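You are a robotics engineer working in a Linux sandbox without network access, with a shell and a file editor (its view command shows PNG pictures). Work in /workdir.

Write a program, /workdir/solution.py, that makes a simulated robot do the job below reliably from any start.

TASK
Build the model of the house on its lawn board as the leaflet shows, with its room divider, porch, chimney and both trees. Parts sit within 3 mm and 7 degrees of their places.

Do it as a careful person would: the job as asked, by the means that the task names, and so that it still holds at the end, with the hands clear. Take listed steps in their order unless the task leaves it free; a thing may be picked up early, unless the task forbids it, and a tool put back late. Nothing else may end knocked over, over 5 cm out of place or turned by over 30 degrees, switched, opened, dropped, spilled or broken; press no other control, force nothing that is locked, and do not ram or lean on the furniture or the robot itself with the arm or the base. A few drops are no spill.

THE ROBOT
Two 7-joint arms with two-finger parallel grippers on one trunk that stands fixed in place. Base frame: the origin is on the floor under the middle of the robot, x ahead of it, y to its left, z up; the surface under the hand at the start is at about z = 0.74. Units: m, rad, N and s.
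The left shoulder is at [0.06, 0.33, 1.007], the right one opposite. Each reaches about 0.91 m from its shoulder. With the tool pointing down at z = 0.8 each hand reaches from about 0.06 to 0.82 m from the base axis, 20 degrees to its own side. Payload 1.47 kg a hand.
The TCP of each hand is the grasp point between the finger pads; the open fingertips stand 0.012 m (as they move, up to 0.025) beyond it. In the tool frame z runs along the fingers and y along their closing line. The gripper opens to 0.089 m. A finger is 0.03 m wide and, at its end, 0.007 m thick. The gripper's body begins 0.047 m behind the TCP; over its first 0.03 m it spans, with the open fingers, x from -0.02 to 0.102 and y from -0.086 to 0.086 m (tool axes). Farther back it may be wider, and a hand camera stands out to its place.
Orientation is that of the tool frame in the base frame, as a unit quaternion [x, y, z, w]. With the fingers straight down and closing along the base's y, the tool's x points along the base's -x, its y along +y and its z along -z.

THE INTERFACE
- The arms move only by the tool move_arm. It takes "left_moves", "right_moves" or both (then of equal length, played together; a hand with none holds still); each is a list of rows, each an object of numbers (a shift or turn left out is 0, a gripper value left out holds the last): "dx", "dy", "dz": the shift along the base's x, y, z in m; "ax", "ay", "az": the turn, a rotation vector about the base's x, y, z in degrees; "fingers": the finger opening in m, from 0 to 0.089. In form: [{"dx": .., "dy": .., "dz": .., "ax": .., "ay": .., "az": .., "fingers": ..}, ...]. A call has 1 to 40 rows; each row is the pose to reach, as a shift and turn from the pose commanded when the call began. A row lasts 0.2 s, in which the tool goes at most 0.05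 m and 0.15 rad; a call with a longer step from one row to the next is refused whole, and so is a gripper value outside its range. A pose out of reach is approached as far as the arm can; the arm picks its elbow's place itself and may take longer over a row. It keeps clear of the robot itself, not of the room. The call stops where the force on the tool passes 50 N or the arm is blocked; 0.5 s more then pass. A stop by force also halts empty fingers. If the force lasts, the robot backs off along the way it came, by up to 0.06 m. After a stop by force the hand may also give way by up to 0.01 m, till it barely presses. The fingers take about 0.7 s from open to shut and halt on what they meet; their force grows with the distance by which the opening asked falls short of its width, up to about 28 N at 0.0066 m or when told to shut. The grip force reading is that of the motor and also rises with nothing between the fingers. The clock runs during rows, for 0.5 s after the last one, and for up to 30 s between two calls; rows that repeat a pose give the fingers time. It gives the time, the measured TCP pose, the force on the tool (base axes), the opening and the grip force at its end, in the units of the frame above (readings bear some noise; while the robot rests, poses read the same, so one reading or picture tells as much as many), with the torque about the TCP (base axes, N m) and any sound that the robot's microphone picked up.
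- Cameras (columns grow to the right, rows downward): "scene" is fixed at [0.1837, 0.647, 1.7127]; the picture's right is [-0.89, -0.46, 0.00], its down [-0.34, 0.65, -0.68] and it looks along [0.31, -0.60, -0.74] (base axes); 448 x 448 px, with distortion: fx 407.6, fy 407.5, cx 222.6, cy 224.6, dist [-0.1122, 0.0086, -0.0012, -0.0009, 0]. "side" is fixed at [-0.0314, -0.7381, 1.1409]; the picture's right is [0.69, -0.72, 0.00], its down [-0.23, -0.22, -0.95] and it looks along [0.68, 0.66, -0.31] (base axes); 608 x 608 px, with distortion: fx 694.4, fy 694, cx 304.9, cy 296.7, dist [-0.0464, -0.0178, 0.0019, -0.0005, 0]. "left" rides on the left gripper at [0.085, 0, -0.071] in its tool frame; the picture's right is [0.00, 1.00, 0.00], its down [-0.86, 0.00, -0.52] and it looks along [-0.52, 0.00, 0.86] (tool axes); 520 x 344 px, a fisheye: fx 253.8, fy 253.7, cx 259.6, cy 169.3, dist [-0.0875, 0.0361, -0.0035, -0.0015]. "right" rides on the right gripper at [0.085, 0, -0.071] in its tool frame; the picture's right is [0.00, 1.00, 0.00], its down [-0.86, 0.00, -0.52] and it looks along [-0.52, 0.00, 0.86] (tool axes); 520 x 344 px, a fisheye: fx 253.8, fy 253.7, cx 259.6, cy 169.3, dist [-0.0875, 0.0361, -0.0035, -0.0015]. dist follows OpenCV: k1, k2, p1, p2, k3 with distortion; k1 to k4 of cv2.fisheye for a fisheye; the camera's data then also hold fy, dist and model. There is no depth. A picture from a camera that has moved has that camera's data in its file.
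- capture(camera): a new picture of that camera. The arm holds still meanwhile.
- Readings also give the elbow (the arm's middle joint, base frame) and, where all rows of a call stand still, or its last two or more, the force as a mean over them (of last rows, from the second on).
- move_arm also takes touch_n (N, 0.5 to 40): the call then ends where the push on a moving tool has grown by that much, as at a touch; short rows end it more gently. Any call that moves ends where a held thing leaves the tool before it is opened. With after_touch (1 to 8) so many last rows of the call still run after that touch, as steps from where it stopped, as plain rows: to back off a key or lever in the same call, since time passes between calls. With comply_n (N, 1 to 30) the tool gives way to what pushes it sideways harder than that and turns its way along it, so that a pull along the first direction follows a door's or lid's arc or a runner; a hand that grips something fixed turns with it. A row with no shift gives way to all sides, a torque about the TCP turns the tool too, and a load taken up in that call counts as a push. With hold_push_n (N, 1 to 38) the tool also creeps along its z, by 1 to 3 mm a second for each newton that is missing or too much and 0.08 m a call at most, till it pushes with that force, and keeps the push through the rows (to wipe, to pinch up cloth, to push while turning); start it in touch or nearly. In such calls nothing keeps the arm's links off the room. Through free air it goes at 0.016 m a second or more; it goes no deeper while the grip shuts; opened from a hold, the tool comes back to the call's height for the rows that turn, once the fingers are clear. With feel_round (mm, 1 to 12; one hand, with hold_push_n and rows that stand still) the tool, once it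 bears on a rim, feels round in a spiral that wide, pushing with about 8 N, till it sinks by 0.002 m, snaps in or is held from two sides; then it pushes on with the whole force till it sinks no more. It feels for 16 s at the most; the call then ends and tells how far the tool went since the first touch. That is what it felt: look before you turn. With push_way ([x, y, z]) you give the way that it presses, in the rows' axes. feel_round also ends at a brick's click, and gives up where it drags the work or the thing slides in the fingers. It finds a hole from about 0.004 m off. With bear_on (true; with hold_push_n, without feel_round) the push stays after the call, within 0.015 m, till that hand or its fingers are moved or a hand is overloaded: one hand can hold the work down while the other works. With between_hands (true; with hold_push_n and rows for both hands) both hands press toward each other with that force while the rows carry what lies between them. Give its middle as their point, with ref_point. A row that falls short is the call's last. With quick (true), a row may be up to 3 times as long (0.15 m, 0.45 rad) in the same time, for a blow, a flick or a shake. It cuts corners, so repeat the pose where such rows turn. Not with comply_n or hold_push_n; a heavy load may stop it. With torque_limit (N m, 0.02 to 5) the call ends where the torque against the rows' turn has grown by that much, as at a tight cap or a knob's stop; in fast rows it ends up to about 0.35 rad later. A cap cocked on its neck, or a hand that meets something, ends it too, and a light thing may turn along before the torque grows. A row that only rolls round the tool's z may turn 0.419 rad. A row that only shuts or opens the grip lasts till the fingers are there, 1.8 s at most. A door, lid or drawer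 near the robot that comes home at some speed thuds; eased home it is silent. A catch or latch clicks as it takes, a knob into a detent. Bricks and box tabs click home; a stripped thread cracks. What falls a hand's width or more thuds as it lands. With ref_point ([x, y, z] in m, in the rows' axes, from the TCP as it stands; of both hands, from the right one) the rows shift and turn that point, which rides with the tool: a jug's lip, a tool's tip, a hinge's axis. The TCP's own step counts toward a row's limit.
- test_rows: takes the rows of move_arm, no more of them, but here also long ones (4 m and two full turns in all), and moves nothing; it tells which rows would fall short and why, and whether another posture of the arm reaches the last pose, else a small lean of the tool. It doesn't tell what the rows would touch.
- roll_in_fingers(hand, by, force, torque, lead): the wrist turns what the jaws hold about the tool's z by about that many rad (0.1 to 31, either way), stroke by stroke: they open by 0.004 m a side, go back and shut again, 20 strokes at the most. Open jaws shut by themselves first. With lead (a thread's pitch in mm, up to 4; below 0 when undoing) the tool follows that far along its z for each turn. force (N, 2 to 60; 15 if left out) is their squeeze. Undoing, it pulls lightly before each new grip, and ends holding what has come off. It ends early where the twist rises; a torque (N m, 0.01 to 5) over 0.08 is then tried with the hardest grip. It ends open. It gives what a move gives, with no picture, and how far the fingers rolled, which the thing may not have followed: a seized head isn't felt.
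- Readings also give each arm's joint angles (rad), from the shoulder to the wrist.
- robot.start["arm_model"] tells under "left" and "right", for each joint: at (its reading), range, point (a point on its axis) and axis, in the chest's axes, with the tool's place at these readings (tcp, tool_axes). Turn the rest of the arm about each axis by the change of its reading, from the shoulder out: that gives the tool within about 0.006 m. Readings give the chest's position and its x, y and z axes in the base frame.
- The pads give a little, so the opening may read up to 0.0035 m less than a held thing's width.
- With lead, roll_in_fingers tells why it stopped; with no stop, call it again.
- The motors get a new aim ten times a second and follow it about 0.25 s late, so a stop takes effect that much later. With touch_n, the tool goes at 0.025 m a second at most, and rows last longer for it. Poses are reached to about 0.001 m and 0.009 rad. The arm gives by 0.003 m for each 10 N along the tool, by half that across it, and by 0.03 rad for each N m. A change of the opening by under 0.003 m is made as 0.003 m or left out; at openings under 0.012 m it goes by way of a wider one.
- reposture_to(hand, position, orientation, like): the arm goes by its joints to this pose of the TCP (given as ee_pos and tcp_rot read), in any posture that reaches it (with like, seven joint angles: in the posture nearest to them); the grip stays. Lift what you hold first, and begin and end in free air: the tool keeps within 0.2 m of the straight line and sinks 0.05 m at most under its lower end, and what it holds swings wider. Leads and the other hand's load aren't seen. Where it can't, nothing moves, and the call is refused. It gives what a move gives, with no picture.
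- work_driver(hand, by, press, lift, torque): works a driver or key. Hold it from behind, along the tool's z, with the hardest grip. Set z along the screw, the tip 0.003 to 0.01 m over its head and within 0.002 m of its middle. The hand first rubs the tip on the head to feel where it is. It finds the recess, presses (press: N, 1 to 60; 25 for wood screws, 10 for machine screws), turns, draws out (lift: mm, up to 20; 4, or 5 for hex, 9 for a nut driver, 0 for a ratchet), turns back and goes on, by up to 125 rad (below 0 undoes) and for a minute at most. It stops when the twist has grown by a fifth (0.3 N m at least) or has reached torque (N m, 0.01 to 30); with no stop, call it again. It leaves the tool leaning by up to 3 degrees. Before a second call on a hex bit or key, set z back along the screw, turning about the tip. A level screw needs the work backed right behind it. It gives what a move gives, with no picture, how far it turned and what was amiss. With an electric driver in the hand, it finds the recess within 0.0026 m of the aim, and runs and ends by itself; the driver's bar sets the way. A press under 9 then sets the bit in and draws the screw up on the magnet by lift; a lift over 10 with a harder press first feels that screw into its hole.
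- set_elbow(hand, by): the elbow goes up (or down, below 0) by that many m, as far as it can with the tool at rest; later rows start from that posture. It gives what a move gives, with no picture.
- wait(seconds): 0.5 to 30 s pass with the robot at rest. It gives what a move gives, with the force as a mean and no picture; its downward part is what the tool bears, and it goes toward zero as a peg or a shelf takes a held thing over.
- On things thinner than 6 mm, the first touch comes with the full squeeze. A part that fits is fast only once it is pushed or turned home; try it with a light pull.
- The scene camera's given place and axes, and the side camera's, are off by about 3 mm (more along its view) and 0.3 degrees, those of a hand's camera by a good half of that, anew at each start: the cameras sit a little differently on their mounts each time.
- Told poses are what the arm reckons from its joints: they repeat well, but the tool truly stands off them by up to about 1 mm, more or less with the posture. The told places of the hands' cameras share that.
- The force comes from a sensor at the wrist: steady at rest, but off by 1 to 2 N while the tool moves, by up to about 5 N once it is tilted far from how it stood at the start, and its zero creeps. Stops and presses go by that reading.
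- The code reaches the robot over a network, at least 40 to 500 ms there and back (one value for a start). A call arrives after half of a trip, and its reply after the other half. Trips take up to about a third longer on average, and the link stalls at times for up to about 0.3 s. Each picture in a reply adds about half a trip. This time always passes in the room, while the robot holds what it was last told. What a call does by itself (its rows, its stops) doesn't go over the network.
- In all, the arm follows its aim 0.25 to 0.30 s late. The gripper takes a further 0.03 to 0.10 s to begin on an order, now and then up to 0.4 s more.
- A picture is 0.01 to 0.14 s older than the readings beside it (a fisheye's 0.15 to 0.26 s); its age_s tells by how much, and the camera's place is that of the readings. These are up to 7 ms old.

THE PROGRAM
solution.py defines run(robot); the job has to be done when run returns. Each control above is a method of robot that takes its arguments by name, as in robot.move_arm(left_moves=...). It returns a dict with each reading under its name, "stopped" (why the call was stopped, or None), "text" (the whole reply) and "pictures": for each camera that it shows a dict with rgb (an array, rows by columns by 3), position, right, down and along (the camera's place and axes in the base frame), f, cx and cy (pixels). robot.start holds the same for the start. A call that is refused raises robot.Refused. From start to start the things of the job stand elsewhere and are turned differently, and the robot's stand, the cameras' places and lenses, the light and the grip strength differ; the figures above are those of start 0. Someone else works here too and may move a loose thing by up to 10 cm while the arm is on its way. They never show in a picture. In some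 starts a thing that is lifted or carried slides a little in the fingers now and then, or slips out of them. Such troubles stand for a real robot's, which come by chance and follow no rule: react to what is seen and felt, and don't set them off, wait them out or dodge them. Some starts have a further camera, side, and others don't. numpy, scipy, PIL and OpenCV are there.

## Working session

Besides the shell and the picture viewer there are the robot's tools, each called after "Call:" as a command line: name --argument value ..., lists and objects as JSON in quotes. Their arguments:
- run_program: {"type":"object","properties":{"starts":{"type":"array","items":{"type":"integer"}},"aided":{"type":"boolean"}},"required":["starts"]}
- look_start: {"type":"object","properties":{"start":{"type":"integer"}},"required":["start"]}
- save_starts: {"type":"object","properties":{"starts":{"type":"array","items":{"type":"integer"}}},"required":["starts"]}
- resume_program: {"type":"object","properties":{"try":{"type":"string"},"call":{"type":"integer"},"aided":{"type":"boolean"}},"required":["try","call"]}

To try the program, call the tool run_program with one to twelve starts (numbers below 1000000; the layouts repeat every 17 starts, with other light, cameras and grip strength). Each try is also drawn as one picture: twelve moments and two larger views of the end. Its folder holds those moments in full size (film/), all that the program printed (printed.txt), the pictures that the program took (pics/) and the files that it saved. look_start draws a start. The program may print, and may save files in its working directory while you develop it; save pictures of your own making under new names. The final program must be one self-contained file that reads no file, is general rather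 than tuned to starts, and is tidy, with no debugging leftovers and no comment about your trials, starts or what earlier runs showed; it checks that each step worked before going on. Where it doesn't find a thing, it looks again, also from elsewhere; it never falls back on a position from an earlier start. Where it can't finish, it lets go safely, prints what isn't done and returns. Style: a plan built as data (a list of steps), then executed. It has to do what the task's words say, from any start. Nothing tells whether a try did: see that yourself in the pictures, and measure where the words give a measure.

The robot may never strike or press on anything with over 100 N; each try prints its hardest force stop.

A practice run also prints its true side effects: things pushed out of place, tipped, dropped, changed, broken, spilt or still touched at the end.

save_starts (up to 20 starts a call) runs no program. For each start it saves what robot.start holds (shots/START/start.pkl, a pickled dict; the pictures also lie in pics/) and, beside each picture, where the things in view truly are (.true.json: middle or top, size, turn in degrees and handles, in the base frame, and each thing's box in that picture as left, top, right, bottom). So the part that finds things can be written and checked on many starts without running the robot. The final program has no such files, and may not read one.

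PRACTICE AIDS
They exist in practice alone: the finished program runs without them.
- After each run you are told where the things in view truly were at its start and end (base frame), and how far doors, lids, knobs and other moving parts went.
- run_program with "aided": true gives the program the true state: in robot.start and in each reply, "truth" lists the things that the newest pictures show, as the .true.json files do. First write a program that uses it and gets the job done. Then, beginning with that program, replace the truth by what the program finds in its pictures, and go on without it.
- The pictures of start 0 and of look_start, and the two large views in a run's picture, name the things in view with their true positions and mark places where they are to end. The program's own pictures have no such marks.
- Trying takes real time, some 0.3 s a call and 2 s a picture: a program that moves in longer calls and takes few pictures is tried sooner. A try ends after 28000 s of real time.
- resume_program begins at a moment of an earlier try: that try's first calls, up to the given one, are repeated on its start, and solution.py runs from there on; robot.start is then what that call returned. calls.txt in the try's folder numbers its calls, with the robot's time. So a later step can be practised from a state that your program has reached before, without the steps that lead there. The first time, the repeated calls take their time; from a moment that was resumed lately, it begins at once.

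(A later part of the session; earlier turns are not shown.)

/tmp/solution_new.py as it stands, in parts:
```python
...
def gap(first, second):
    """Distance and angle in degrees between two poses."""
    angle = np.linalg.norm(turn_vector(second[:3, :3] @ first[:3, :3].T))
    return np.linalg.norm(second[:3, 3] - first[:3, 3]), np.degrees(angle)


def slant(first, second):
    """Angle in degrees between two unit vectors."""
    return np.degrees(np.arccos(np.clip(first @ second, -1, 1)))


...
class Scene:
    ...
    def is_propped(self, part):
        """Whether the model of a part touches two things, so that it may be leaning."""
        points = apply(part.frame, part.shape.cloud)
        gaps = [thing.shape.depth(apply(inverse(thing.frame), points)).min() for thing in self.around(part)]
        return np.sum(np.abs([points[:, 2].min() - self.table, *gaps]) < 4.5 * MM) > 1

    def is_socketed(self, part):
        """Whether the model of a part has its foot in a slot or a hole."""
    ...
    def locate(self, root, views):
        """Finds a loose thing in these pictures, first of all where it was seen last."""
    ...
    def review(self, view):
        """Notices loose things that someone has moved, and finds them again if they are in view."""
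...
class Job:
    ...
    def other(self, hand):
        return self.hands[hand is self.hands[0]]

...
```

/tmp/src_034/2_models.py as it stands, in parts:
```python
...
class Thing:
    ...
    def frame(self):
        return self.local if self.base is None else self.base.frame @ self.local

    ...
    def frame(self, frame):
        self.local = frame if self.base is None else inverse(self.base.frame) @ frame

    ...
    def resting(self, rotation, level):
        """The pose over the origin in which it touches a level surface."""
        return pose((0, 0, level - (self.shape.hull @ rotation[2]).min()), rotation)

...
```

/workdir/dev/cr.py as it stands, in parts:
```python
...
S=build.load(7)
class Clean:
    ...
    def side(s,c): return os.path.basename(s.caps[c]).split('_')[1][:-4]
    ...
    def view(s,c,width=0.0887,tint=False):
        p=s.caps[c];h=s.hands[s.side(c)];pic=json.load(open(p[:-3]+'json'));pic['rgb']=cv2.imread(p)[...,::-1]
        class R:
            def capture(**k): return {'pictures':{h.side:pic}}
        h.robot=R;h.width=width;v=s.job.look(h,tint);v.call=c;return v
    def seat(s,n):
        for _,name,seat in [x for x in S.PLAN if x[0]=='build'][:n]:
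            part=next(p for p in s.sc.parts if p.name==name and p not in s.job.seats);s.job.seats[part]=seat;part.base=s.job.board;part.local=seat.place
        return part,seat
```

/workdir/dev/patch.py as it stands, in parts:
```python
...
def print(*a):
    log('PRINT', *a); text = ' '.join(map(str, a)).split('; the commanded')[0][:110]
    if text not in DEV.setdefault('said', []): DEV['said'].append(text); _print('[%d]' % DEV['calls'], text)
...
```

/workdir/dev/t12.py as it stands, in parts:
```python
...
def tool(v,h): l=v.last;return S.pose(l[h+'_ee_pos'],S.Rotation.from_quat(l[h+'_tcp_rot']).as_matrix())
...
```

View /workdir/view/a.png

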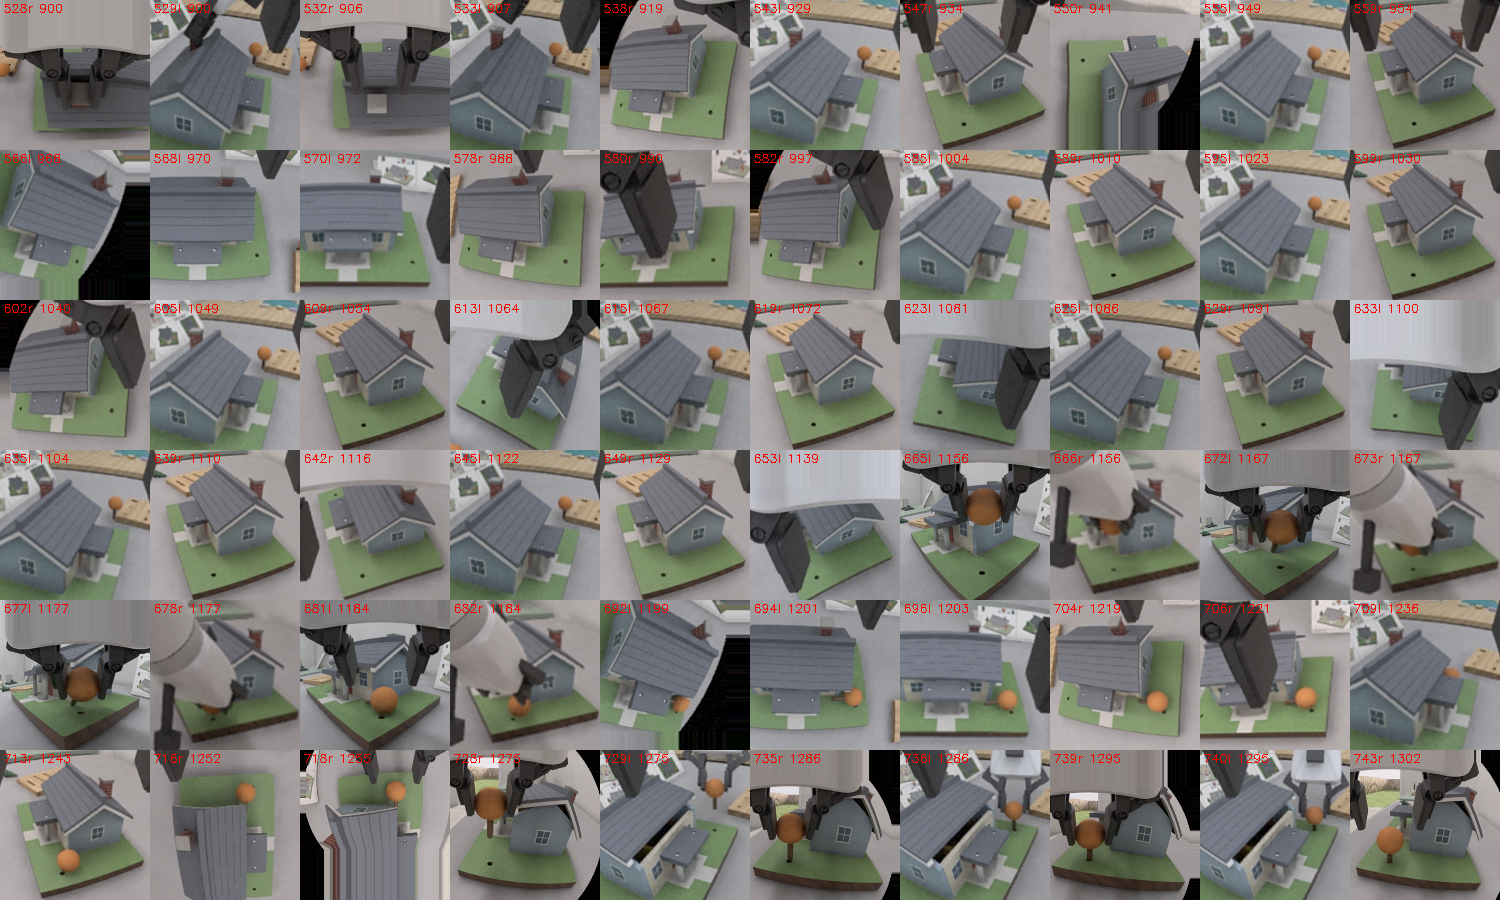

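```bash
cd /workdir; cat src/5_scene.py
```

```text
# ---------------------------------------------------------------------------- the table

LEVEL = np.array([1, 1, 0.3]), np.array([0.15, 0.15, 1])      # how freely a resting thing shifts and turns
# How a part may slide in the fingers: down and across (mm), and round their closing line (degrees).
SLIDES = [(down, across, angle) for down in range(-9, 11) for across in (0, -4, 4) for angle in range(-6, 7, 2)
          if (down >= 0 and not across) or (angle % 4 == 0 and not (across and down % 3))]
# How it may lean in a socket, or roll in the fingers if it is round: degrees about its own axes.
LEANS = [size * about(Z, heading) @ X for size in (3, 6, 9, 13) for heading in range(0, 360, 45)]


class Scene:
    """What is believed to be on the table, kept up to date from pictures."""

    def __init__(self):
        self.table, self.area = 0.74, None      # its height, and the corners of where things may be laid
        self.bounds = np.array([(0.2, -0.7), (0.95, 0.7)])      # and of where they are looked for
        self.stands = {name: Thing(name, SHAPES[name]) for name in ("board", "rack", "holder")}
        self.parts = [Thing(name, SHAPES[name], place, self.stands[stand])
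                      for stand, stock in STOCK.items() for name, place in stock]
        self.parts += [Thing(name, SHAPES[name]) for name in ("roof", "canopy", "maple", "fir")]
        self.everything = [*self.stands.values(), *self.parts]

    @property
    def known(self):
        return [thing for thing in self.everything if (thing.base or thing).local is not None]

    @property
    def loose(self):
        """The things that rest on the table by themselves, found or not."""
        return [thing for thing in self.everything if thing.base is None]

    @property
    def strays(self):
        """The parts that have been seen outside any socket."""
        return [part for part in self.parts if part.base is None and part.local is not None]

    def group(self, root):
        return [root, *(part for part in self.parts if part.base is root)]

    def cloud(self, without=()):
        return np.vstack([apply(thing.frame, thing.shape.cloud) for thing in self.known if thing not in without])

    def around(self, part):
        """The other things that may be under a part or beside it."""
        return [thing for thing in self.known if thing is not part
                and np.linalg.norm((thing.middle - part.middle)[:2]) < thing.shape.radius + part.shape.radius]

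    def settle(self, part, without=()):
        """Lets the model of a part sink, and tip by a few degrees, until it rests on what is under it."""
        for _ in range(3):
            points = apply(part.frame, part.shape.facing(-part.frame[2, :3]))
            centre, heights = apply(part.frame, part.shape.centre), points[:, 2] - self.table
            for thing in set(self.around(part)) - set(without):
                downward = np.tile(-thing.frame[2, :3], (len(points), 1))
                reach = thing.shape.cast(apply(inverse(thing.frame), points + 0.006 * Z), downward)[0]
                heights = np.minimum(heights, reach - 0.006)
            levers = np.c_[np.cross(points - centre, Z)[:, :2], np.ones(len(points))]
            change = linprog(Z, -levers, heights, bounds=[(-0.08, 0.08), (-0.08, 0.08), (-1, 1)]).x
            part.frame = shifted(turned(part.frame, turn(change * [1, 1, 0]), centre), change * Z)

    def dropped(self, part, frame):
        """Where a part would come to rest from some pose."""
        model = Thing(part.name, part.shape, frame)
        for _ in range(3):
            self.settle(model, [part])
        return model.frame

    def is_propped(self, part):
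        """Whether the model of a part touches two things, so that it may be leaning."""
        points = apply(part.frame, part.shape.cloud)
        gaps = [thing.shape.depth(apply(inverse(thing.frame), points)).min() for thing in self.around(part)]
        return np.sum(np.abs([points[:, 2].min() - self.table, *gaps]) < 4.5 * MM) > 1

    def is_socketed(self, part):
        """Whether the model of a part has its foot in a slot or a hole."""
        foot = apply(part.frame, part.shape.hull[part.shape.hull[:, 2] < MM] * [0.7, 0.3, 0])
        for stand in set(self.around(part)) & set(self.stands.values()):
            points = apply(inverse(stand.frame), foot)
            colours = stand.shape.cast(points + 0.02 * Z, np.tile(-Z, (len(points), 1)))[1]
            if part.frame[2, 2] > 0.9 and -0.012 < points[:, 2].min() < -0.003 and HOLE in colours:
                return True
        return False

    def is_likely(self, root):
        """Whether the model of a loose thing lies as it could: steadily, and not within others but for a socket."""
        if root not in self.parts or self.is_socketed(root):
            return True
        points = apply(root.frame, root.shape.points[:300])
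        sunk = sum(np.mean(thing.shape.depth(apply(inverse(thing.frame), points)) < -2 * MM)
                   for thing in self.around(root))
        return sunk < 0.1 and (max(map(root.nearness, root.attitudes())) > 0.97 or self.is_propped(root))

    def measure(self, root, views):
        """Fits a loose thing to the pictures, at rest if they allow it; gives the edge points found and sought."""
        group = self.group(root)
        if root.name in self.stands:
            root.frame = upright(root.frame)
            return sum(fit([Freedom(group, 4 * LEVEL[0], [1, 1, 3] * LEVEL[1])], views, self.known).values())
        counts = fit([Freedom(group, [4, 4, 2], 3)], views, self.known)[root]
        if self.is_socketed(root):
            return counts
        free, needed = root.frame, 0.9 if self.is_propped(root) else 0.7 * (counts[0] > 0.65 * counts[1])
        self.settle(root)
        at_rest = fit([Freedom(group, [4, 4, 0.4], [0.2, 0.2, 3])], views, self.known, reaches=(5, 3, 2, 2))[root]
        if at_rest[0] >= needed * counts[0]:
            return at_rest
        root.frame = free
        return counts

    def weigh(self, root, views):
        """Measures a loose thing; gives how much speaks for it being there, and the share of its edges found."""
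        found, sought = self.measure(root, views)
        edges, colours = found / max(sought, 1), colour_match(self.group(root), views, self.known)[0]
        least_edges = 0.35 if found > 500 else 0.5
        least_colours = 0.2 if found > 500 or edges > 0.8 else 0.3 if root.name == "column" else 0.45
        is_twin = any(other.name == root.name and root.error(other.frame)[0] < 6 * MM for other in self.around(root))
        if is_twin or sought < 12 or edges < least_edges or colours < least_colours:
            return 0, 0
        return found * edges ** 3 * colours * root.odds(root.middle) * (1 if self.is_likely(root) else 0.3), edges

    @staticmethod
    def slips(part, pivot):
        """Other poses that a held or standing part may have taken, and how much speaks against each."""
        is_held = part.base.name == "tool"
        for lean in LEANS if part.name in ROUND or not is_held else ():
            yield turned(part.frame, about(part.frame[:3, :3] @ lean, 1), pivot), 8 + 0.7 * np.linalg.norm(lean)
        for rise in () if is_held else (2, 4, 6, 8):
            yield shifted(part.frame, rise * MM * Z), 8 + 0.7 * rise
        tool = part.base.frame
        down = unit(-tool[2, :3] * [1, 0, 1])
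        for fall, across, angle in SLIDES if is_held else ():
            slid = shifted(turned(part.grasped, about(Y, angle), apply(inverse(tool), pivot)),
                           (fall * down + across * np.cross(Y, down)) * MM)
            doubt = max(0.2 * fall, -0.8 * fall) + 2.5 * abs(across) + (1.2 if fall > 2 else 2.5) * abs(angle)
            yield tool @ slid, doubt

    def track(self, part, base, views, settled=False, levels=()):
        """Fits a part that is held or stands in a socket, with the stand under it; gives the share of edges found.

        A settled part keeps its pose unless another fits clearly better.  Levels are heights at which it may rest.
        """
        if part.base.name == "tool":
            tool, tilt = part.base.frame, 1.5 if part.name in ROUND else 0.5
            spreads, axes, pivot = ([1, 0.3, 1], [tilt, 1.2, tilt]), tool[:3, :3], apply(tool, 0.012 * Z)
        else:
            spreads, axes, pivot = (1, 2), part.frame[:3, :3], part.frame[:3, 3]
        tight, usual = (Freedom([part], *np.multiply(scale, spreads), axes, pivot) for scale in (0.1, 1))
        others = [Freedom([view], 1.5, 0.3, pivot=view.origin) for view in views[1:]]
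        if base:
            others.append(Freedom([each for each in self.group(base) if each is not part], 2 * LEVEL[0], LEVEL[1]))
        sought = fit([tight, *others], views, self.known, reaches=(6, 4, 2, 2))[part][1]
        margin = 5 + 0.1 * sought if settled else 4

        def worth(trial):
            part.frame, doubt = trial
            rests = any(abs(part.frame[2, 3] - level) < 1.4 * MM for level in levels)
            return support(part, views, self.known) - doubt + rests * (margin + 10)

        slips = [(frame, margin + doubt) for frame, doubt in self.slips(part, pivot) if sought > 15]
        part.frame, jumped = max([(part.frame, 0), *slips], key=worth)
        freedom = usual if jumped or not settled else tight
        found, sought = fit([freedom], views, self.known, reaches=(3, 2, 2))[part]
        return (found + 3) / (sought + 5)

    def confirm(self, part, views, settled=False):
        """Measures a part that should stand in a socket, if it can be seen; forgets its place if it isn't there."""
        if colour_match([part], views, self.known)[1] > 120:
            is_there = self.track(part, part.base, views, settled) >= 0.5
            if part.name == "column":       # its edges are faint against the porch floor
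                is_there = support(part, views, self.known) > -10
            if not is_there or see_through(part, views, self.known) > 0.3:
                part.lose()

    def candidates(self, root, search):
        """Poses in which a loose thing would explain colours that nothing else in the pictures does."""
        def rests(rotations, heights):
            return np.array([root.resting(rotation, self.table + height * MM)
                             for rotation in rotations for height in heights])

        if root.name in self.stands:
            return search.improve(search.guesses(rests([np.eye(3)], [0])), (12, 12, 0), (0, 0, 12))[:2]
        level = search.improve(search.guesses(rests(root.attitudes(), (0, 0, 10, 20, 20))), (12, 12, 0), (0, 0, 12))
        anyhow = Rotation.random(100, search.random).as_matrix()
        askew = rests([*root.attitudes() * 20, *anyhow], (0, 10, 20, 40, 60, 80))
        found = [*level[:6], *search.improve(level, (6, 6, 6), (10, 10, 10))[:2],
                 *search.improve(search.guesses(askew), (10, 10, 10), (20, 20, 20), rounds=12)[:3]]
        if root.name == "column":       # when it stands, its sides are as grey as the table
            search = search.above(50 * MM)
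            found += list(search.improve(search.guesses(rests([np.eye(3)], (0, 19))), (4, 4, 0), (0, 0, 0))[:5])
        return found if root.last is None else [*found, root.last]

    def locate(self, root, views):
        """Finds a loose thing in these pictures, first of all where it was seen last."""
        before = [] if root.local is None else [root.local]
        proofs = root.proofs if before and len(views) < 3 else []
        results, search, bounds, views = [(0, 0, root.local)], None, self.bounds.copy(), [*proofs, *views]
        for frame in before or ([] if root.last is None else [root.last]):
            bounds[1, 0] = max(bounds[1, 0], frame[0, 3] + 0.1)

        def consider(frames, trust=1):
            for root.frame in frames:
                worth, share = self.weigh(root, views)
                is_rash = len(views) < 3 and worth < 15 and any(root.error(frame)[0] > 0.015 for frame in before)
                if worth > 0 and not is_rash:
                    results.append((trust * worth, share, root.frame))
            return max(results, key=lambda result: result[0])

        worth, share, frame = consider(before)
        for enough in (0.6, 0.5) if root.name in self.stands else (0.78, 0.85, 0.8):
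            if share >= enough or proofs:
                break
            root.frame = np.eye(4)
            search = search or Search(self.group(root), views, self.known, bounds)
            worth, share, frame = consider(self.candidates(root, search))
        flips = [turned(np.eye(4), about(X, 180), root.shape.middle + rise * MM * Z) for rise in (0, FOOT / 2)]
        if worth and root.name == "canopy":     # it looks the same either way up
            frame = frame @ flips[0] if frame[2, 2] < -0.3 else frame
        elif worth and root.name not in (*self.stands, *ROUND[1:]) and frame[2, 2] < 0.9 + 0.2 * (len(results) > 2):
            worth, share, frame = consider(frame @ flips, 1 if search else 0.7)
        if worth and root.name in ROUND:        # its roll can't be seen, so it is always taken the same way
            side = unit(np.cross(Z if abs(frame[2, 2]) < 0.9 else X, frame[:3, 2]))
            frame = pose(frame[:3, 3], np.c_[np.cross(side, frame[:3, 2]), side, frame[:3, 2]])
        root.local = frame
        if root.name == "column" and not proofs:        # it is too faint for one picture to overrule many
            root.proofs = views if worth and len(views) > 2 else []
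        if worth and root.name == "roof":
            self.turn_roof(root, views)
        return worth > 0

    def turn_roof(self, roof, views):
        """Turns the model of the roof so that its chimney hole is on the dark patch."""
        votes = 0
        for view, side in itertools.product(views, (1, -1)):
            points = np.array([(end * (50 + x), side * (28 + y), RIDGE + 5.6 - PITCH * (28 + y))
                               for end in (side, -side) for x in (-4, 0, 4) for y in (-4, 0, 4)])
            points = apply(roof.frame, points * MM)
            if visible(view, points, self.known).all():
                hole, slates = np.split(np.log(view.colours(view.project(points)[None])[0] + 6), 2)
                votes += side * (min(abs(hole.mean() - slates.mean()), 0.6) - 0.15)
        if votes < -0.2:
            roof.frame = roof.frame @ socket(0, 0, 180, 0)

    def chart(self, views):
        """Notes where things may be laid: among those that are there, and to their sides if the table is bare there."""
        footprint = self.cloud()[:, :2]
        self.area = np.array([footprint.min(axis=0), footprint.max(axis=0)])
        near, far = self.area[:, 0]
        short_of_leaflet = self.stands["board"].middle[0] + 0.15
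        self.bounds = np.array([(self.front_edge(views) + 0.006, self.area[0, 1] - 0.25),
                                (short_of_leaflet, self.area[1, 1] + 0.25)])
        for end, more in ((0, -0.14), (1, 0.14)):
            strip = np.array([(x, self.area[end, 1] + share * more, self.table)
                              for x in np.linspace(near, (near + far) / 2, 8) for share in (0.3, 0.6, 1)])
            bare = [(view.likeness(view.colours(view.project(strip)[None])[0], np.array(TABLE_COLOUR)) > 0.5)
                    & visible(view, strip, self.known) for view in views]
            self.area[end, 1] += more * (np.any(bare, axis=0).mean() > 0.9)

    def front_edge(self, views):
        """Where the table ends: at the strongest change of brightness on the near side of the things."""
        xs = self.area[0, 0] - np.arange(0, 0.15, 0.003)
        grid = np.array([[(x, y, self.table) for y in np.linspace(-0.3, 0.3, 40)] for x in xs])
        changes = []
        for view in views:
            shown = view.shows(view.project(grid))
            brightness = np.log(view.colours(view.project(grid)).mean(axis=-1) + 6)
            changes.append(np.sum((brightness[:-2] - brightness[2:]) * (shown[:-2] & shown[2:]), axis=1))
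        return xs[1 + np.abs(np.sum(changes, axis=0)).argmax()]

    def review(self, view):
        """Notices loose things that someone has moved, and finds them again if they are in view."""
        for root in self.loose:
            if root.local is not None:
                share, size = colour_match(self.group(root), [view], self.known)
                if share < 0.55 and size > 300:
                    self.locate(root, [view])
```

```bash
cd /workdir/dev; export OMP_NUM_THREADS=1 OPENBLAS_NUM_THREADS=1; cat > x.py <<'EOF'
from cr import *
import sys,time
np.set_printoptions(precision=1,suppress=True,linewidth=200)
c=Clean('35.171');sc=c.sc
m=next(p for p in sc.parts if p.name=='maple')
print('survey',m.middle/S.MM,S.slant(m.frame[:3,2],S.Z), m.frame[:3,:3].round(2).tolist())
c.seat(11)
for n in ('fir',):
    next(p for p in sc.parts if p.name==n).local=None
sc.locate(c.job.board,[c.view(543),c.view(547)])
for call in (538,550,582,592,602,613,623,633,642,653,655):
    h=c.hands[c.side(call)];o=c.job.other(h);o.tool.frame=c.job.resting(o)
    v=c.view(call);b=m.frame
    sc.review(v);b2=m.frame
    r=sc.locate(m,[v])
    print(call,c.side(call),r,m.middle/S.MM,'tilt %.1f'%S.slant(m.frame[:3,2],S.Z),np.array(S.gap(b,b2))*[1000,1],np.array(S.gap(b,m.frame))*[1000,1],'sock',sc.is_socketed(m),sc.is_propped(m))
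EOF
time python3 x.py; D=0.5 python3 cl.py 35.171 915 1160 0.614 -0.138 0.772 0.06; sed -n 140,225p ../src/2_models.py
```

```text
survey [ 613.9 -133.9  772.8] 17.366392589412914 [[-0.99, 0.0, 0.12], [-0.03, -0.96, -0.27], [0.12, -0.28, 0.95]]
538 right True [ 609.1 -130.6  780.9] tilt 36.0 [0. 0.] [ 20.  123.1] sock False False
550 right True [ 604.1 -127.5  770.7] tilt 55.8 [0. 0.] [13.7 20. ] sock False False
582 right True [ 622.8 -147.9  765.7] tilt 52.6 [0. 0.] [ 78.7 164.1] sock False True
592 right True [ 611.9 -145.   766.3] tilt 40.6 [0. 0.] [17.5 15.1] sock False True
602 right True [ 619.9 -147.2  764.3] tilt 46.2 [0. 0.] [ 6.4 12.6] sock False True
613 left True [ 610.2 -145.4  770.6] tilt 46.6 [0. 0.] [16.3 12.5] sock False False
623 left True [ 610.3 -146.2  774.7] tilt 63.4 [0. 0.] [13.4 18.1] sock False False
633 left True [ 608.6 -147.7  771. ] tilt 70.7 [0. 0.] [5.  8.6] sock False False
642 right True [ 610.6 -145.6  770.6] tilt 71.4 [0. 0.] [2.8 3.5] sock False False
653 left True [ 609.4 -146.5  770.3] tilt 72.2 [0. 0.] [3.9 5.8] sock False False
655 left True [ 607.9 -146.2  779.6] tilt 67.7 [0. 0.] [7.7 5.5] sock False False
28
               ("chimney", socket(56, 28))],
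}
TREE_SOCKETS = [socket(-56, 28), socket(0, 28)]


class Thing:
    """Something on the table and where it is believed to be; it moves with its base, if it has one."""

    def __init__(self, name, shape, local=None, base=None):
        self.name, self.shape, self.local, self.base = name, shape, local, base
        self.grasped = None     # its pose in the fingers when they took it
        self.last, self.misses = None, []       # where it went astray, and where it was sought in vain since
        self.proofs = []        # pictures from all round that show it where it lies now

    @property
    def frame(self):
        return self.local if self.base is None else self.base.frame @ self.local

    @frame.setter
    def frame(self, frame):
        self.local = frame if self.base is None else inverse(self.base.frame) @ frame

    @property
    def middle(self):
        return apply(self.frame, self.shape.middle)

    @property
    def stance(self):
        """Its pose once the fingers have it: they set a flat part upright that leans in its slot."""
        in_slot = self.base is not None and self.base.name != "tool" and self.name not in ROUND
        return upright(self.frame) if in_slot else self.frame

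    def attach(self, base):
        frame, self.base, self.proofs = self.frame, base, []
        self.frame = frame

    def lose(self):
        """Forgets where it is, except that it won't be far."""
        self.last, self.misses = self.frame, []
        self.base = self.local = None

    def doubt(self):
        """Forgets where it is, as it may never have been there."""
        self.misses.append(self.middle)
        self.base = self.local = None

    def odds(self, points):
        """How likely it is to have its middle at these points, from 0 to 1."""
        far = 0 if self.last is None else np.linalg.norm(points[..., :2] - self.last[:2, 3], axis=-1) / 0.2
        missed = sum(np.linalg.norm(points - miss, axis=-1) < 0.03 for miss in self.misses)
        return 0.4 ** missed / (1 + far ** 2)

    def symmetries(self):
        count = TURNS_ALIKE.get(self.name, 2)
        return np.array([pose(rotation=about(Z, 360 * k / count)) for k in range(count)])

    def attitudes(self):
        """The rotations in which it can rest on the table."""
        return [np.eye(3), *(about(*way) for way in LYING.get(self.name, [(X, 90), (Y, 90), (X, 180)]))]

    def nearness(self, attitude):
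        """The cosine of the angle by which it would have to tip to get into an attitude."""
        return np.max(self.symmetries()[:, :3, :3] @ self.frame[2, :3] @ attitude[2])

    def resting(self, rotation, level):
        """The pose over the origin in which it touches a level surface."""
        return pose((0, 0, level - (self.shape.hull @ rotation[2]).min()), rotation)

    def sits(self, base, place):
        """Whether it is in some place on a base; if so, it is from now on taken to be exactly there."""
        if self.local is None or np.any(np.greater(self.error(base.frame @ place), (2.7 * MM, 6))):
            return False
        self.base, self.local = base, place
        return True

    def is_under(self, others):
        """Whether one of some other things keeps it from being lifted."""
        return any(touches(self.shape, shifted(self.frame, Z * lift * MM), apply(other.frame, other.shape.cloud), -MM)
                   for other in others for lift in (8, 16, 24, 32))

    def error(self, goal):
        """Distance and angle from a pose, allowing for its symmetry."""
        distance = np.linalg.norm(self.middle - apply(goal, self.shape.middle))
        if self.name in ROUND:
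            return distance, slant(self.frame[:3, 2], goal[:3, 2])
        return distance, min(gap(self.frame, goal @ symmetry)[1] for symmetry in self.symmetries())
real	1m3.172s
user	0m59.008s
sys	0m3.818s
```

View /workdir/view/a.png

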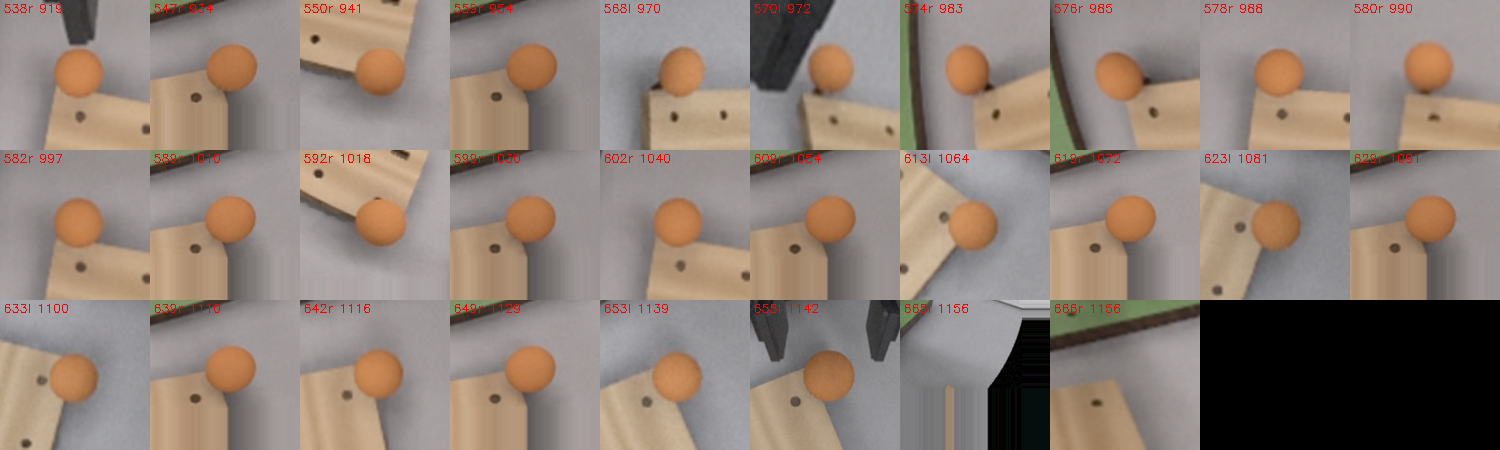

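```bash
cd /workdir; sed -n 1,268p src/6_planner.py
```

```text
# ---------------------------------------------------------------------------- planning

FLYING_HEIGHT = 0.26    # over the table, where an arm may change its posture
STAND_OFF = 0.045       # from a grasp, where the hand takes its last look
CAMERA = np.array([0.085, 0, -0.071])       # in the tool's frame
PUSHING_HEIGHTS = (0.5, 6, 12, 19, 21, 30, 45, 60, 80)      # of the fingertips over the table, in mm

# Where a pinched point may lie on the pads (aside of their middle, short of their tips; mm), and at what cost.
ON_POINT = {(0, 12): 0, (0, 7): 0.6, (5, 7): 0.8, (5, 4.5): 1.6, (10, 3.5): 2.5, (12.5, 2.5): 3.5}
ON_RIM = {(0, 12): 0, (0, 7): 0.3, (0, 4): 0.6, (0, 1): 1, (0, -2): 1.6, (0, -5): 2.5}
ON_SHEET = {(0, 7): 0, (0, 3): 0.3, (0, 1.5): 0.8, (7, 1.5): 1.3, (12, 1.5): 2}


@dataclass(eq=False)
class Pinch:
    """A way to hold a part, in its own frame and in millimetres."""
    across: float           # its width between the pads
    points: list            # the middles between the pads
    pads: dict
    sweep: int = 50         # degrees by which the hand may lean either way round the closing line
    closing: tuple = (0, 1, 0)
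    side: tuple = (0, 0, 1)     # from where the hand comes
    snug: tuple = (0, 0, 0)     # a last step of the open fingers, up against a shoulder of the part
    hides: int = 0          # degrees round its axis from within which its crown hides much of its foot

    @property
    def width(self):
        return self.across * MM

    @property
    def opening(self):
        return min(self.width + (0.014 if self.across > 30 else 0.011), WIDE_OPEN)

    @cached_property
    def grasps(self):
        """Poses of the tool in the part's frame, and how much worse each holds it than the best."""
        axes = np.array([np.cross(self.closing, self.side), self.closing, self.side]).T
        pads = {(way * aside, depth): cost for (aside, depth), cost in self.pads.items() for way in (1, -1)}
        holds, costs = [], []
        for point, angle, (aside, depth), flip in itertools.product(
                self.points, range(-self.sweep, self.sweep + 1, 10), pads, (0, 180)):
            rotation = axes @ about(Y, angle) @ about(Z, flip) @ DOWN
            pad = np.array([aside * MM, 0, finger_reach(self.width) - depth * MM])
            holds.append(pose(np.array(point) * MM - rotation @ pad, rotation))
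            blind = max(self.hides - slant(unit(apply(holds[-1], CAMERA)), Z), 0) if self.hides else 0
            costs.append(pads[aside, depth] + (np.hypot(*point[:2]) / 50) ** 2 + blind / 10)
        return np.array(holds), np.array(costs)


def by_rim(xs, z, across=8, sweep=50):
    return Pinch(across, [(x, 0, z) for x in xs], ON_RIM, sweep)


def by_height(xs, height, sweep=0, pads=ON_SHEET):
    return Pinch(height, [(x, 0, height / 2) for x in xs], pads, sweep, (0, 0, 1), (0, 1, 0))


def by_eave(side):
    down = unit(np.array([0, side, -PITCH]))
    return Pinch(4.7, [(x, 56 * side, 14.65) for x in (0, -35, 35)], ON_RIM, 30, tuple(np.cross(X, down)), tuple(down))


# The first pinch of a part suits its seat; the others are for picking it up where that one can't.
LONG_WALL = by_rim((0, -28, 28, -56, 56), 65), by_rim((-62, 62), 62, sweep=100)
BY_TRUNK = Pinch(8, [(0, 0, 9)], ON_POINT, 130)
PINCHES = {
    "divider": [by_rim((0, -28, 28), 58), by_rim((-33, 33), 55, sweep=100), by_height((0, -18, 18), 68)],
    "door": [by_rim((0,), 41, sweep=90), Pinch(24, [(0, 0, 41), (0, 0, 30), (0, 0, 18)], ON_SHEET, 100, (1, 0, 0)),
             by_height((0,), 52, 90)],
    "doorway wall": [*LONG_WALL, by_height((-43, 43), 75)],
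    "window wall": [*LONG_WALL, by_height((0, -25, 25, -45, 45), 75)],
    "gable": [Pinch(8, [(0, 0, 95), (-28, 0, 80), (28, 0, 80)], ON_RIM), by_rim((-43, 43), 68, sweep=100),
              Pinch(80, [(0, 0, -10.5)], {(0, 3): 0, (0, 1.5): 0.5}, 0, (1, 0, 0), (0, 1, 0), (0, 0, 5.5))],
    "column": [Pinch(10, [(0, 0, 44)], ON_POINT, 100), Pinch(10, [(0, 0, 12), (0, 0, 28)], ON_POINT, 130),
               by_height((0,), 64, 0, {(0, 3.5): 0, (7, 3.5): 0.5, (12, 3.5): 1})],
    "canopy": [Pinch(80, [(0, 0, 5)], ON_SHEET), Pinch(46, [(0, y, 5) for y in (0, -20, 20)], ON_SHEET, 100, (1, 0, 0)),
               Pinch(80, [(-11, 0, 5), (11, 0, 5)], ON_SHEET, 100),
               Pinch(10, [(11, y, 5) for y in (0, -28, 28)], ON_RIM, 100, (0, 0, 1), (1, 0, 0))],
    "roof": [by_rim((0, -25, 25, -50, 50), 57, 9.6), by_eave(1), by_eave(-1)],
    "chimney": [Pinch(22, [(0, 0, 133)], ON_POINT, 100),
                Pinch(17.7, [(0, 0, z) for z in (105, 70, 35, 12)], ON_POINT, 130)],
    "maple": [Pinch(38, [(0, 0, 45)], ON_POINT, 100, hides=40), BY_TRUNK],
    "fir": [Pinch(34, [(0, 0, 31)], ON_POINT, 100, hides=45), Pinch(27, [(0, 0, 48)], ON_POINT, 100, hides=45),
            BY_TRUNK],
}


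def backed(tool, distance):
    return shifted(tool, -distance * tool[:3, 2])


def leaning(ahead, rolls, leans=(0, 15, 30, 45)):
    """Rotations of a hand that leans back from a level direction, and is rolled round its own axis; in degrees."""
    facing = about(Z, np.degrees(np.arctan2(ahead[1], ahead[0])))
    return [facing @ about(Y, -lean) @ about(Z, roll) @ DOWN for lean in leans for roll in rolls]


class Envelope:
    """The room that the gripper needs at some opening, and to shut from there to some width."""

    def __init__(self, opening, fingers=1.5 * MM, body=4 * MM, width=None):
        self.boxes = gripper_boxes(opening)
        self.boxes += np.where(np.arange(len(self.boxes)) < 4, fingers, body)[:, None, None] * [[-1], [1]]
        self.boxes[:2, 1, 2] = finger_reach(width) + 0.5 * MM if width else self.boxes[:2, 1, 2]
        corners = np.vstack([list(itertools.product(*box.T)) for box in self.boxes])
        self.corners = corners[ConvexHull(corners).vertices]

    @property
    def cloud(self):
        return np.vstack([np.mgrid[tuple(slice(a, b, 1j * (2 + (b - a) // 0.012)) for a, b in box.T)].reshape(3, -1).T
                          for box in self.boxes])

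    def extent(self, tools, axis):
        """The corners' coordinates along an axis of the base."""
        return tools[..., axis, :3] @ self.corners.T + tools[..., axis, 3:]

    def hits(self, tool, cloud):
        points = within(self.corners, tool, cloud, 0)
        return any(np.all((points > low) & (points < high), axis=1).any() for low, high in self.boxes)


@dataclass
class Transfer:
    """A way for one hand to move a part."""
    hand: Hand
    pinch: Pinch
    start: np.ndarray       # the part's pose before
    goal: np.ndarray        # and after
    hold: np.ndarray        # the tool's pose in the part's frame
    joints: np.ndarray      # the posture in which the hand arrives over the part
    descent: list           # the tool's poses from there to its stand-off
    route: list             # and from over the start to over the goal


class Planner:
    """Chooses hands, grasps and paths that keep clear of what is in the scene."""

    def __init__(self, scene, hands):
        self.scene, self.hands, self.tried = scene, hands, []

    def ascent(self, hand, tool):
        """Poses from this one up to the flying height, drawing in as far as the arm needs to."""
        path, top = [tool], self.scene.table + FLYING_HEIGHT
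        limit = max(0.96, hand.arm.stretch(tool))
        while path[-1][2, 3] < top - MM:
            tool = shifted(tool, Z * min(0.04, top - tool[2, 3]))
            while hand.arm.stretch(tool) > limit:
                tool = shifted(tool, 0.005 * unit((hand.arm.shoulder - tool[:3, 3]) * [1, 1, 0]))
            path.append(tool)
        return path

    def strain(self, tools, envelope, farthest):
        """How awkward poses of the tool are for each hand; infinite where they can't be had."""
        tilt = np.degrees(np.arccos(np.clip(-tools[..., 2, 2], -1, 1)))
        heights = envelope.extent(tools, 2) - self.scene.table
        room = np.all((heights > 0) & (envelope.extent(tools, 0) < farthest + 0.15 * heights), axis=-1)
        costs = []
        for hand in self.hands:
            stretch = hand.arm.stretch(tools)
            cost = (tilt / 35) ** 2 + (np.maximum(stretch - 0.9, 0) / 0.05) ** 2 + 0.5 * stretch \
                + np.maximum(np.abs(hand.arm.roll(tools)) - 2.3, 0) * 2
            costs.append(np.where(room & (stretch < 0.985), cost, np.inf))
        return np.array(costs)

    def options(self, part, pinch, frames):
        """The part's poses that look like these, the tool's poses for each grasp of them, and their strain."""
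        alike = (np.asarray(frames)[:, None] @ part.symmetries()).reshape(-1, 4, 4)
        tools = alike @ pinch.grasps[0][:, None]
        board = self.scene.stands["board"]
        farthest = np.maximum((alike[:, 0, :3] @ part.shape.hull.T + alike[:, 0, 3:]).max(axis=1, keepdims=True),
                              apply(board.frame, board.shape.hull)[:, 0].max()) + 0.055
        return alike, tools, self.strain(tools, Envelope(pinch.opening, 0.5 * MM, width=pinch.width), farthest)

    def effort(self, part, frame):
        """The least strain with which a part can be held at some pose."""
        pinch = PINCHES[part.name][0]
        return np.min(self.options(part, pinch, [frame])[2].min(axis=(0, 2)) + pinch.grasps[1])

    def transfers(self, part, starts, goals, ignoring=(), hands=None, besides=()):
        """Ways to move a part from one of some poses to one of some others, the easiest first."""
        if not len(starts) or not len(goals):
            return
        if np.array_equal(starts[0], part.stance) and part.is_under(set(self.scene.strays) - {part, *ignoring}):
            return
        cloud = self.scene.cloud(without=(part, *ignoring))
        clouds = np.vstack([cloud, *besides]), cloud
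        for pinch in PINCHES[part.name]:
            yield from self.transfers_by(pinch, hands or self.hands, part, starts, goals, clouds)

    def transfers_by(self, pinch, hands, part, starts, goals, clouds):
        """The ways with one kind of pinch; the clouds are what must be kept clear of at the start and at the goal."""
        holds, penalties = pinch.grasps
        penalties = np.array([penalties + sum(0.2 + 0.5 * (np.abs(holds - hold)[:, 2].max(axis=1) < 0.003)
                                              for *whose, hold in self.tried if whose == [part, hand])
                              + (0 if hand in hands else np.inf) for hand in self.hands])
        shut, spread = Envelope(pinch.width + 1.5 * MM, 0, 2 * MM), Envelope(pinch.opening, width=pinch.width)
        frames, tools, costs = zip(*(self.options(part, pinch, each) for each in (starts, goals)))
        totals = costs[0].min(axis=2) + costs[1].min(axis=2) + penalties

        @lru_cache(maxsize=None)
        def is_free(end, grasp, index):
            tool = tools[end][grasp, index]
            return not any(spread.hits(each, clouds[end]) for each in (
                tool, backed(tool, STAND_OFF / 2), backed(tool, STAND_OFF),
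                shifted(tool, 0.02 * Z), shifted(tool, 0.05 * Z)))

        routes = 0
        while totals.min() < np.inf and routes < 25:
            side, grasp = np.unravel_index(totals.argmin(), totals.shape)
            hand, (first, second) = self.hands[side], (cost[side, grasp] for cost in costs)
            rolls = [hand.arm.roll(each[grasp]) for each in tools]
            pairs = first[:, None] + second + 0.15 * np.abs(rolls[0][:, None] - rolls[1])
            i, j = np.unravel_index(pairs.argmin(), pairs.shape)
            pick, place = tools[0][grasp, i], tools[1][grasp, j]
            if shut.hits(holds[grasp], part.shape.cloud):
                first[:] = np.inf
            elif not is_free(0, grasp, i):
                first[i] = np.inf
            elif not is_free(1, grasp, j) or hand.arm.posture(place) is None:
                second[j] = np.inf
            elif not (arrival := self.arrival(hand, pick, spread, clouds[0])):
                first[i] = np.inf
            else:
                second[j], routes = np.inf, routes + 1
                route = self.route(hand, part.shape, holds[grasp], pick, place, arrival[0], pinch.opening, clouds[1])
                if route:
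                    start = frames[0][i - i % len(part.symmetries())]
                    hold = inverse(start) @ pick
                    yield Transfer(hand, pinch, start, place @ inverse(hold), hold, *arrival[1:], route)
            totals[side, grasp] = first.min() + second.min() + penalties[side, grasp]

    def can_lift(self, part, frame, ignoring=()):
        return any(self.transfers(part, [frame], [shifted(frame, 0.2 * Z - 0.1 * X)], ignoring))

    def detours(self, part, spots, ignoring=(), onward=None):
        """Ways to lay a part on one of some spots; with onward, on one from which that finds a way."""
        for first in range(0, len(spots) * self.can_lift(part, part.frame, ignoring), 12):
            goals = spots[first:first + 12]
            if onward:
                goals = [plan.start for plan in itertools.islice(onward(goals, ignoring), 3)]
            yield from self.transfers(part, [part.frame], goals, ignoring)

    def meetings(self, part, giver):
        """Poses in which one hand may hold a part out to the other."""
        point = max(0.48, self.scene.area[0, 0] + 0.07), 0, self.scene.table + 0.21
        flips = (0,) if len(part.symmetries()) > 1 else (0, 180)
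        for heading, tilt, flip in itertools.product((0, 25, -25), (45, 62), flips):
            meeting = pose(rotation=about(Z, heading) @ about(X, tilt * giver.outward) @ about(Z, flip))
            yield shifted(meeting, point - apply(meeting, part.shape.middle))

    def takeover(self, part, giver, pinch, meeting, hold, goals, ignoring=(), margin=0.005):
        """A way for the other hand to take a part that is held out on to one of some poses, or None."""
        body = Envelope(pinch.opening, margin, 2 * margin).cloud
        takers = [hand for hand in self.hands if hand is not giver]
        return next(self.transfers(part, [meeting], goals, ignoring, takers, [apply(meeting @ hold, body)]), None)

    def handovers(self, part, starts, goals, ignoring=()):
        """Ways for one hand to hold a part out so that the other can take it on to one of some poses."""
        if part.shape.radius > 0.05 and any(self.can_lift(part, start, ignoring) for start in starts[:3]):
            for giver, meeting in itertools.chain(*zip(*([(hand, each) for each in self.meetings(part, hand)]
                                                         for hand in self.hands))):
                for plan in itertools.islice(self.transfers(part, starts, [meeting], ignoring, [giver]), 4):
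                    if self.takeover(part, giver, plan.pinch, plan.goal, plan.hold, goals, ignoring):
                        yield plan

    def stroke(self, point, way, rotations, opening, cloud):
```

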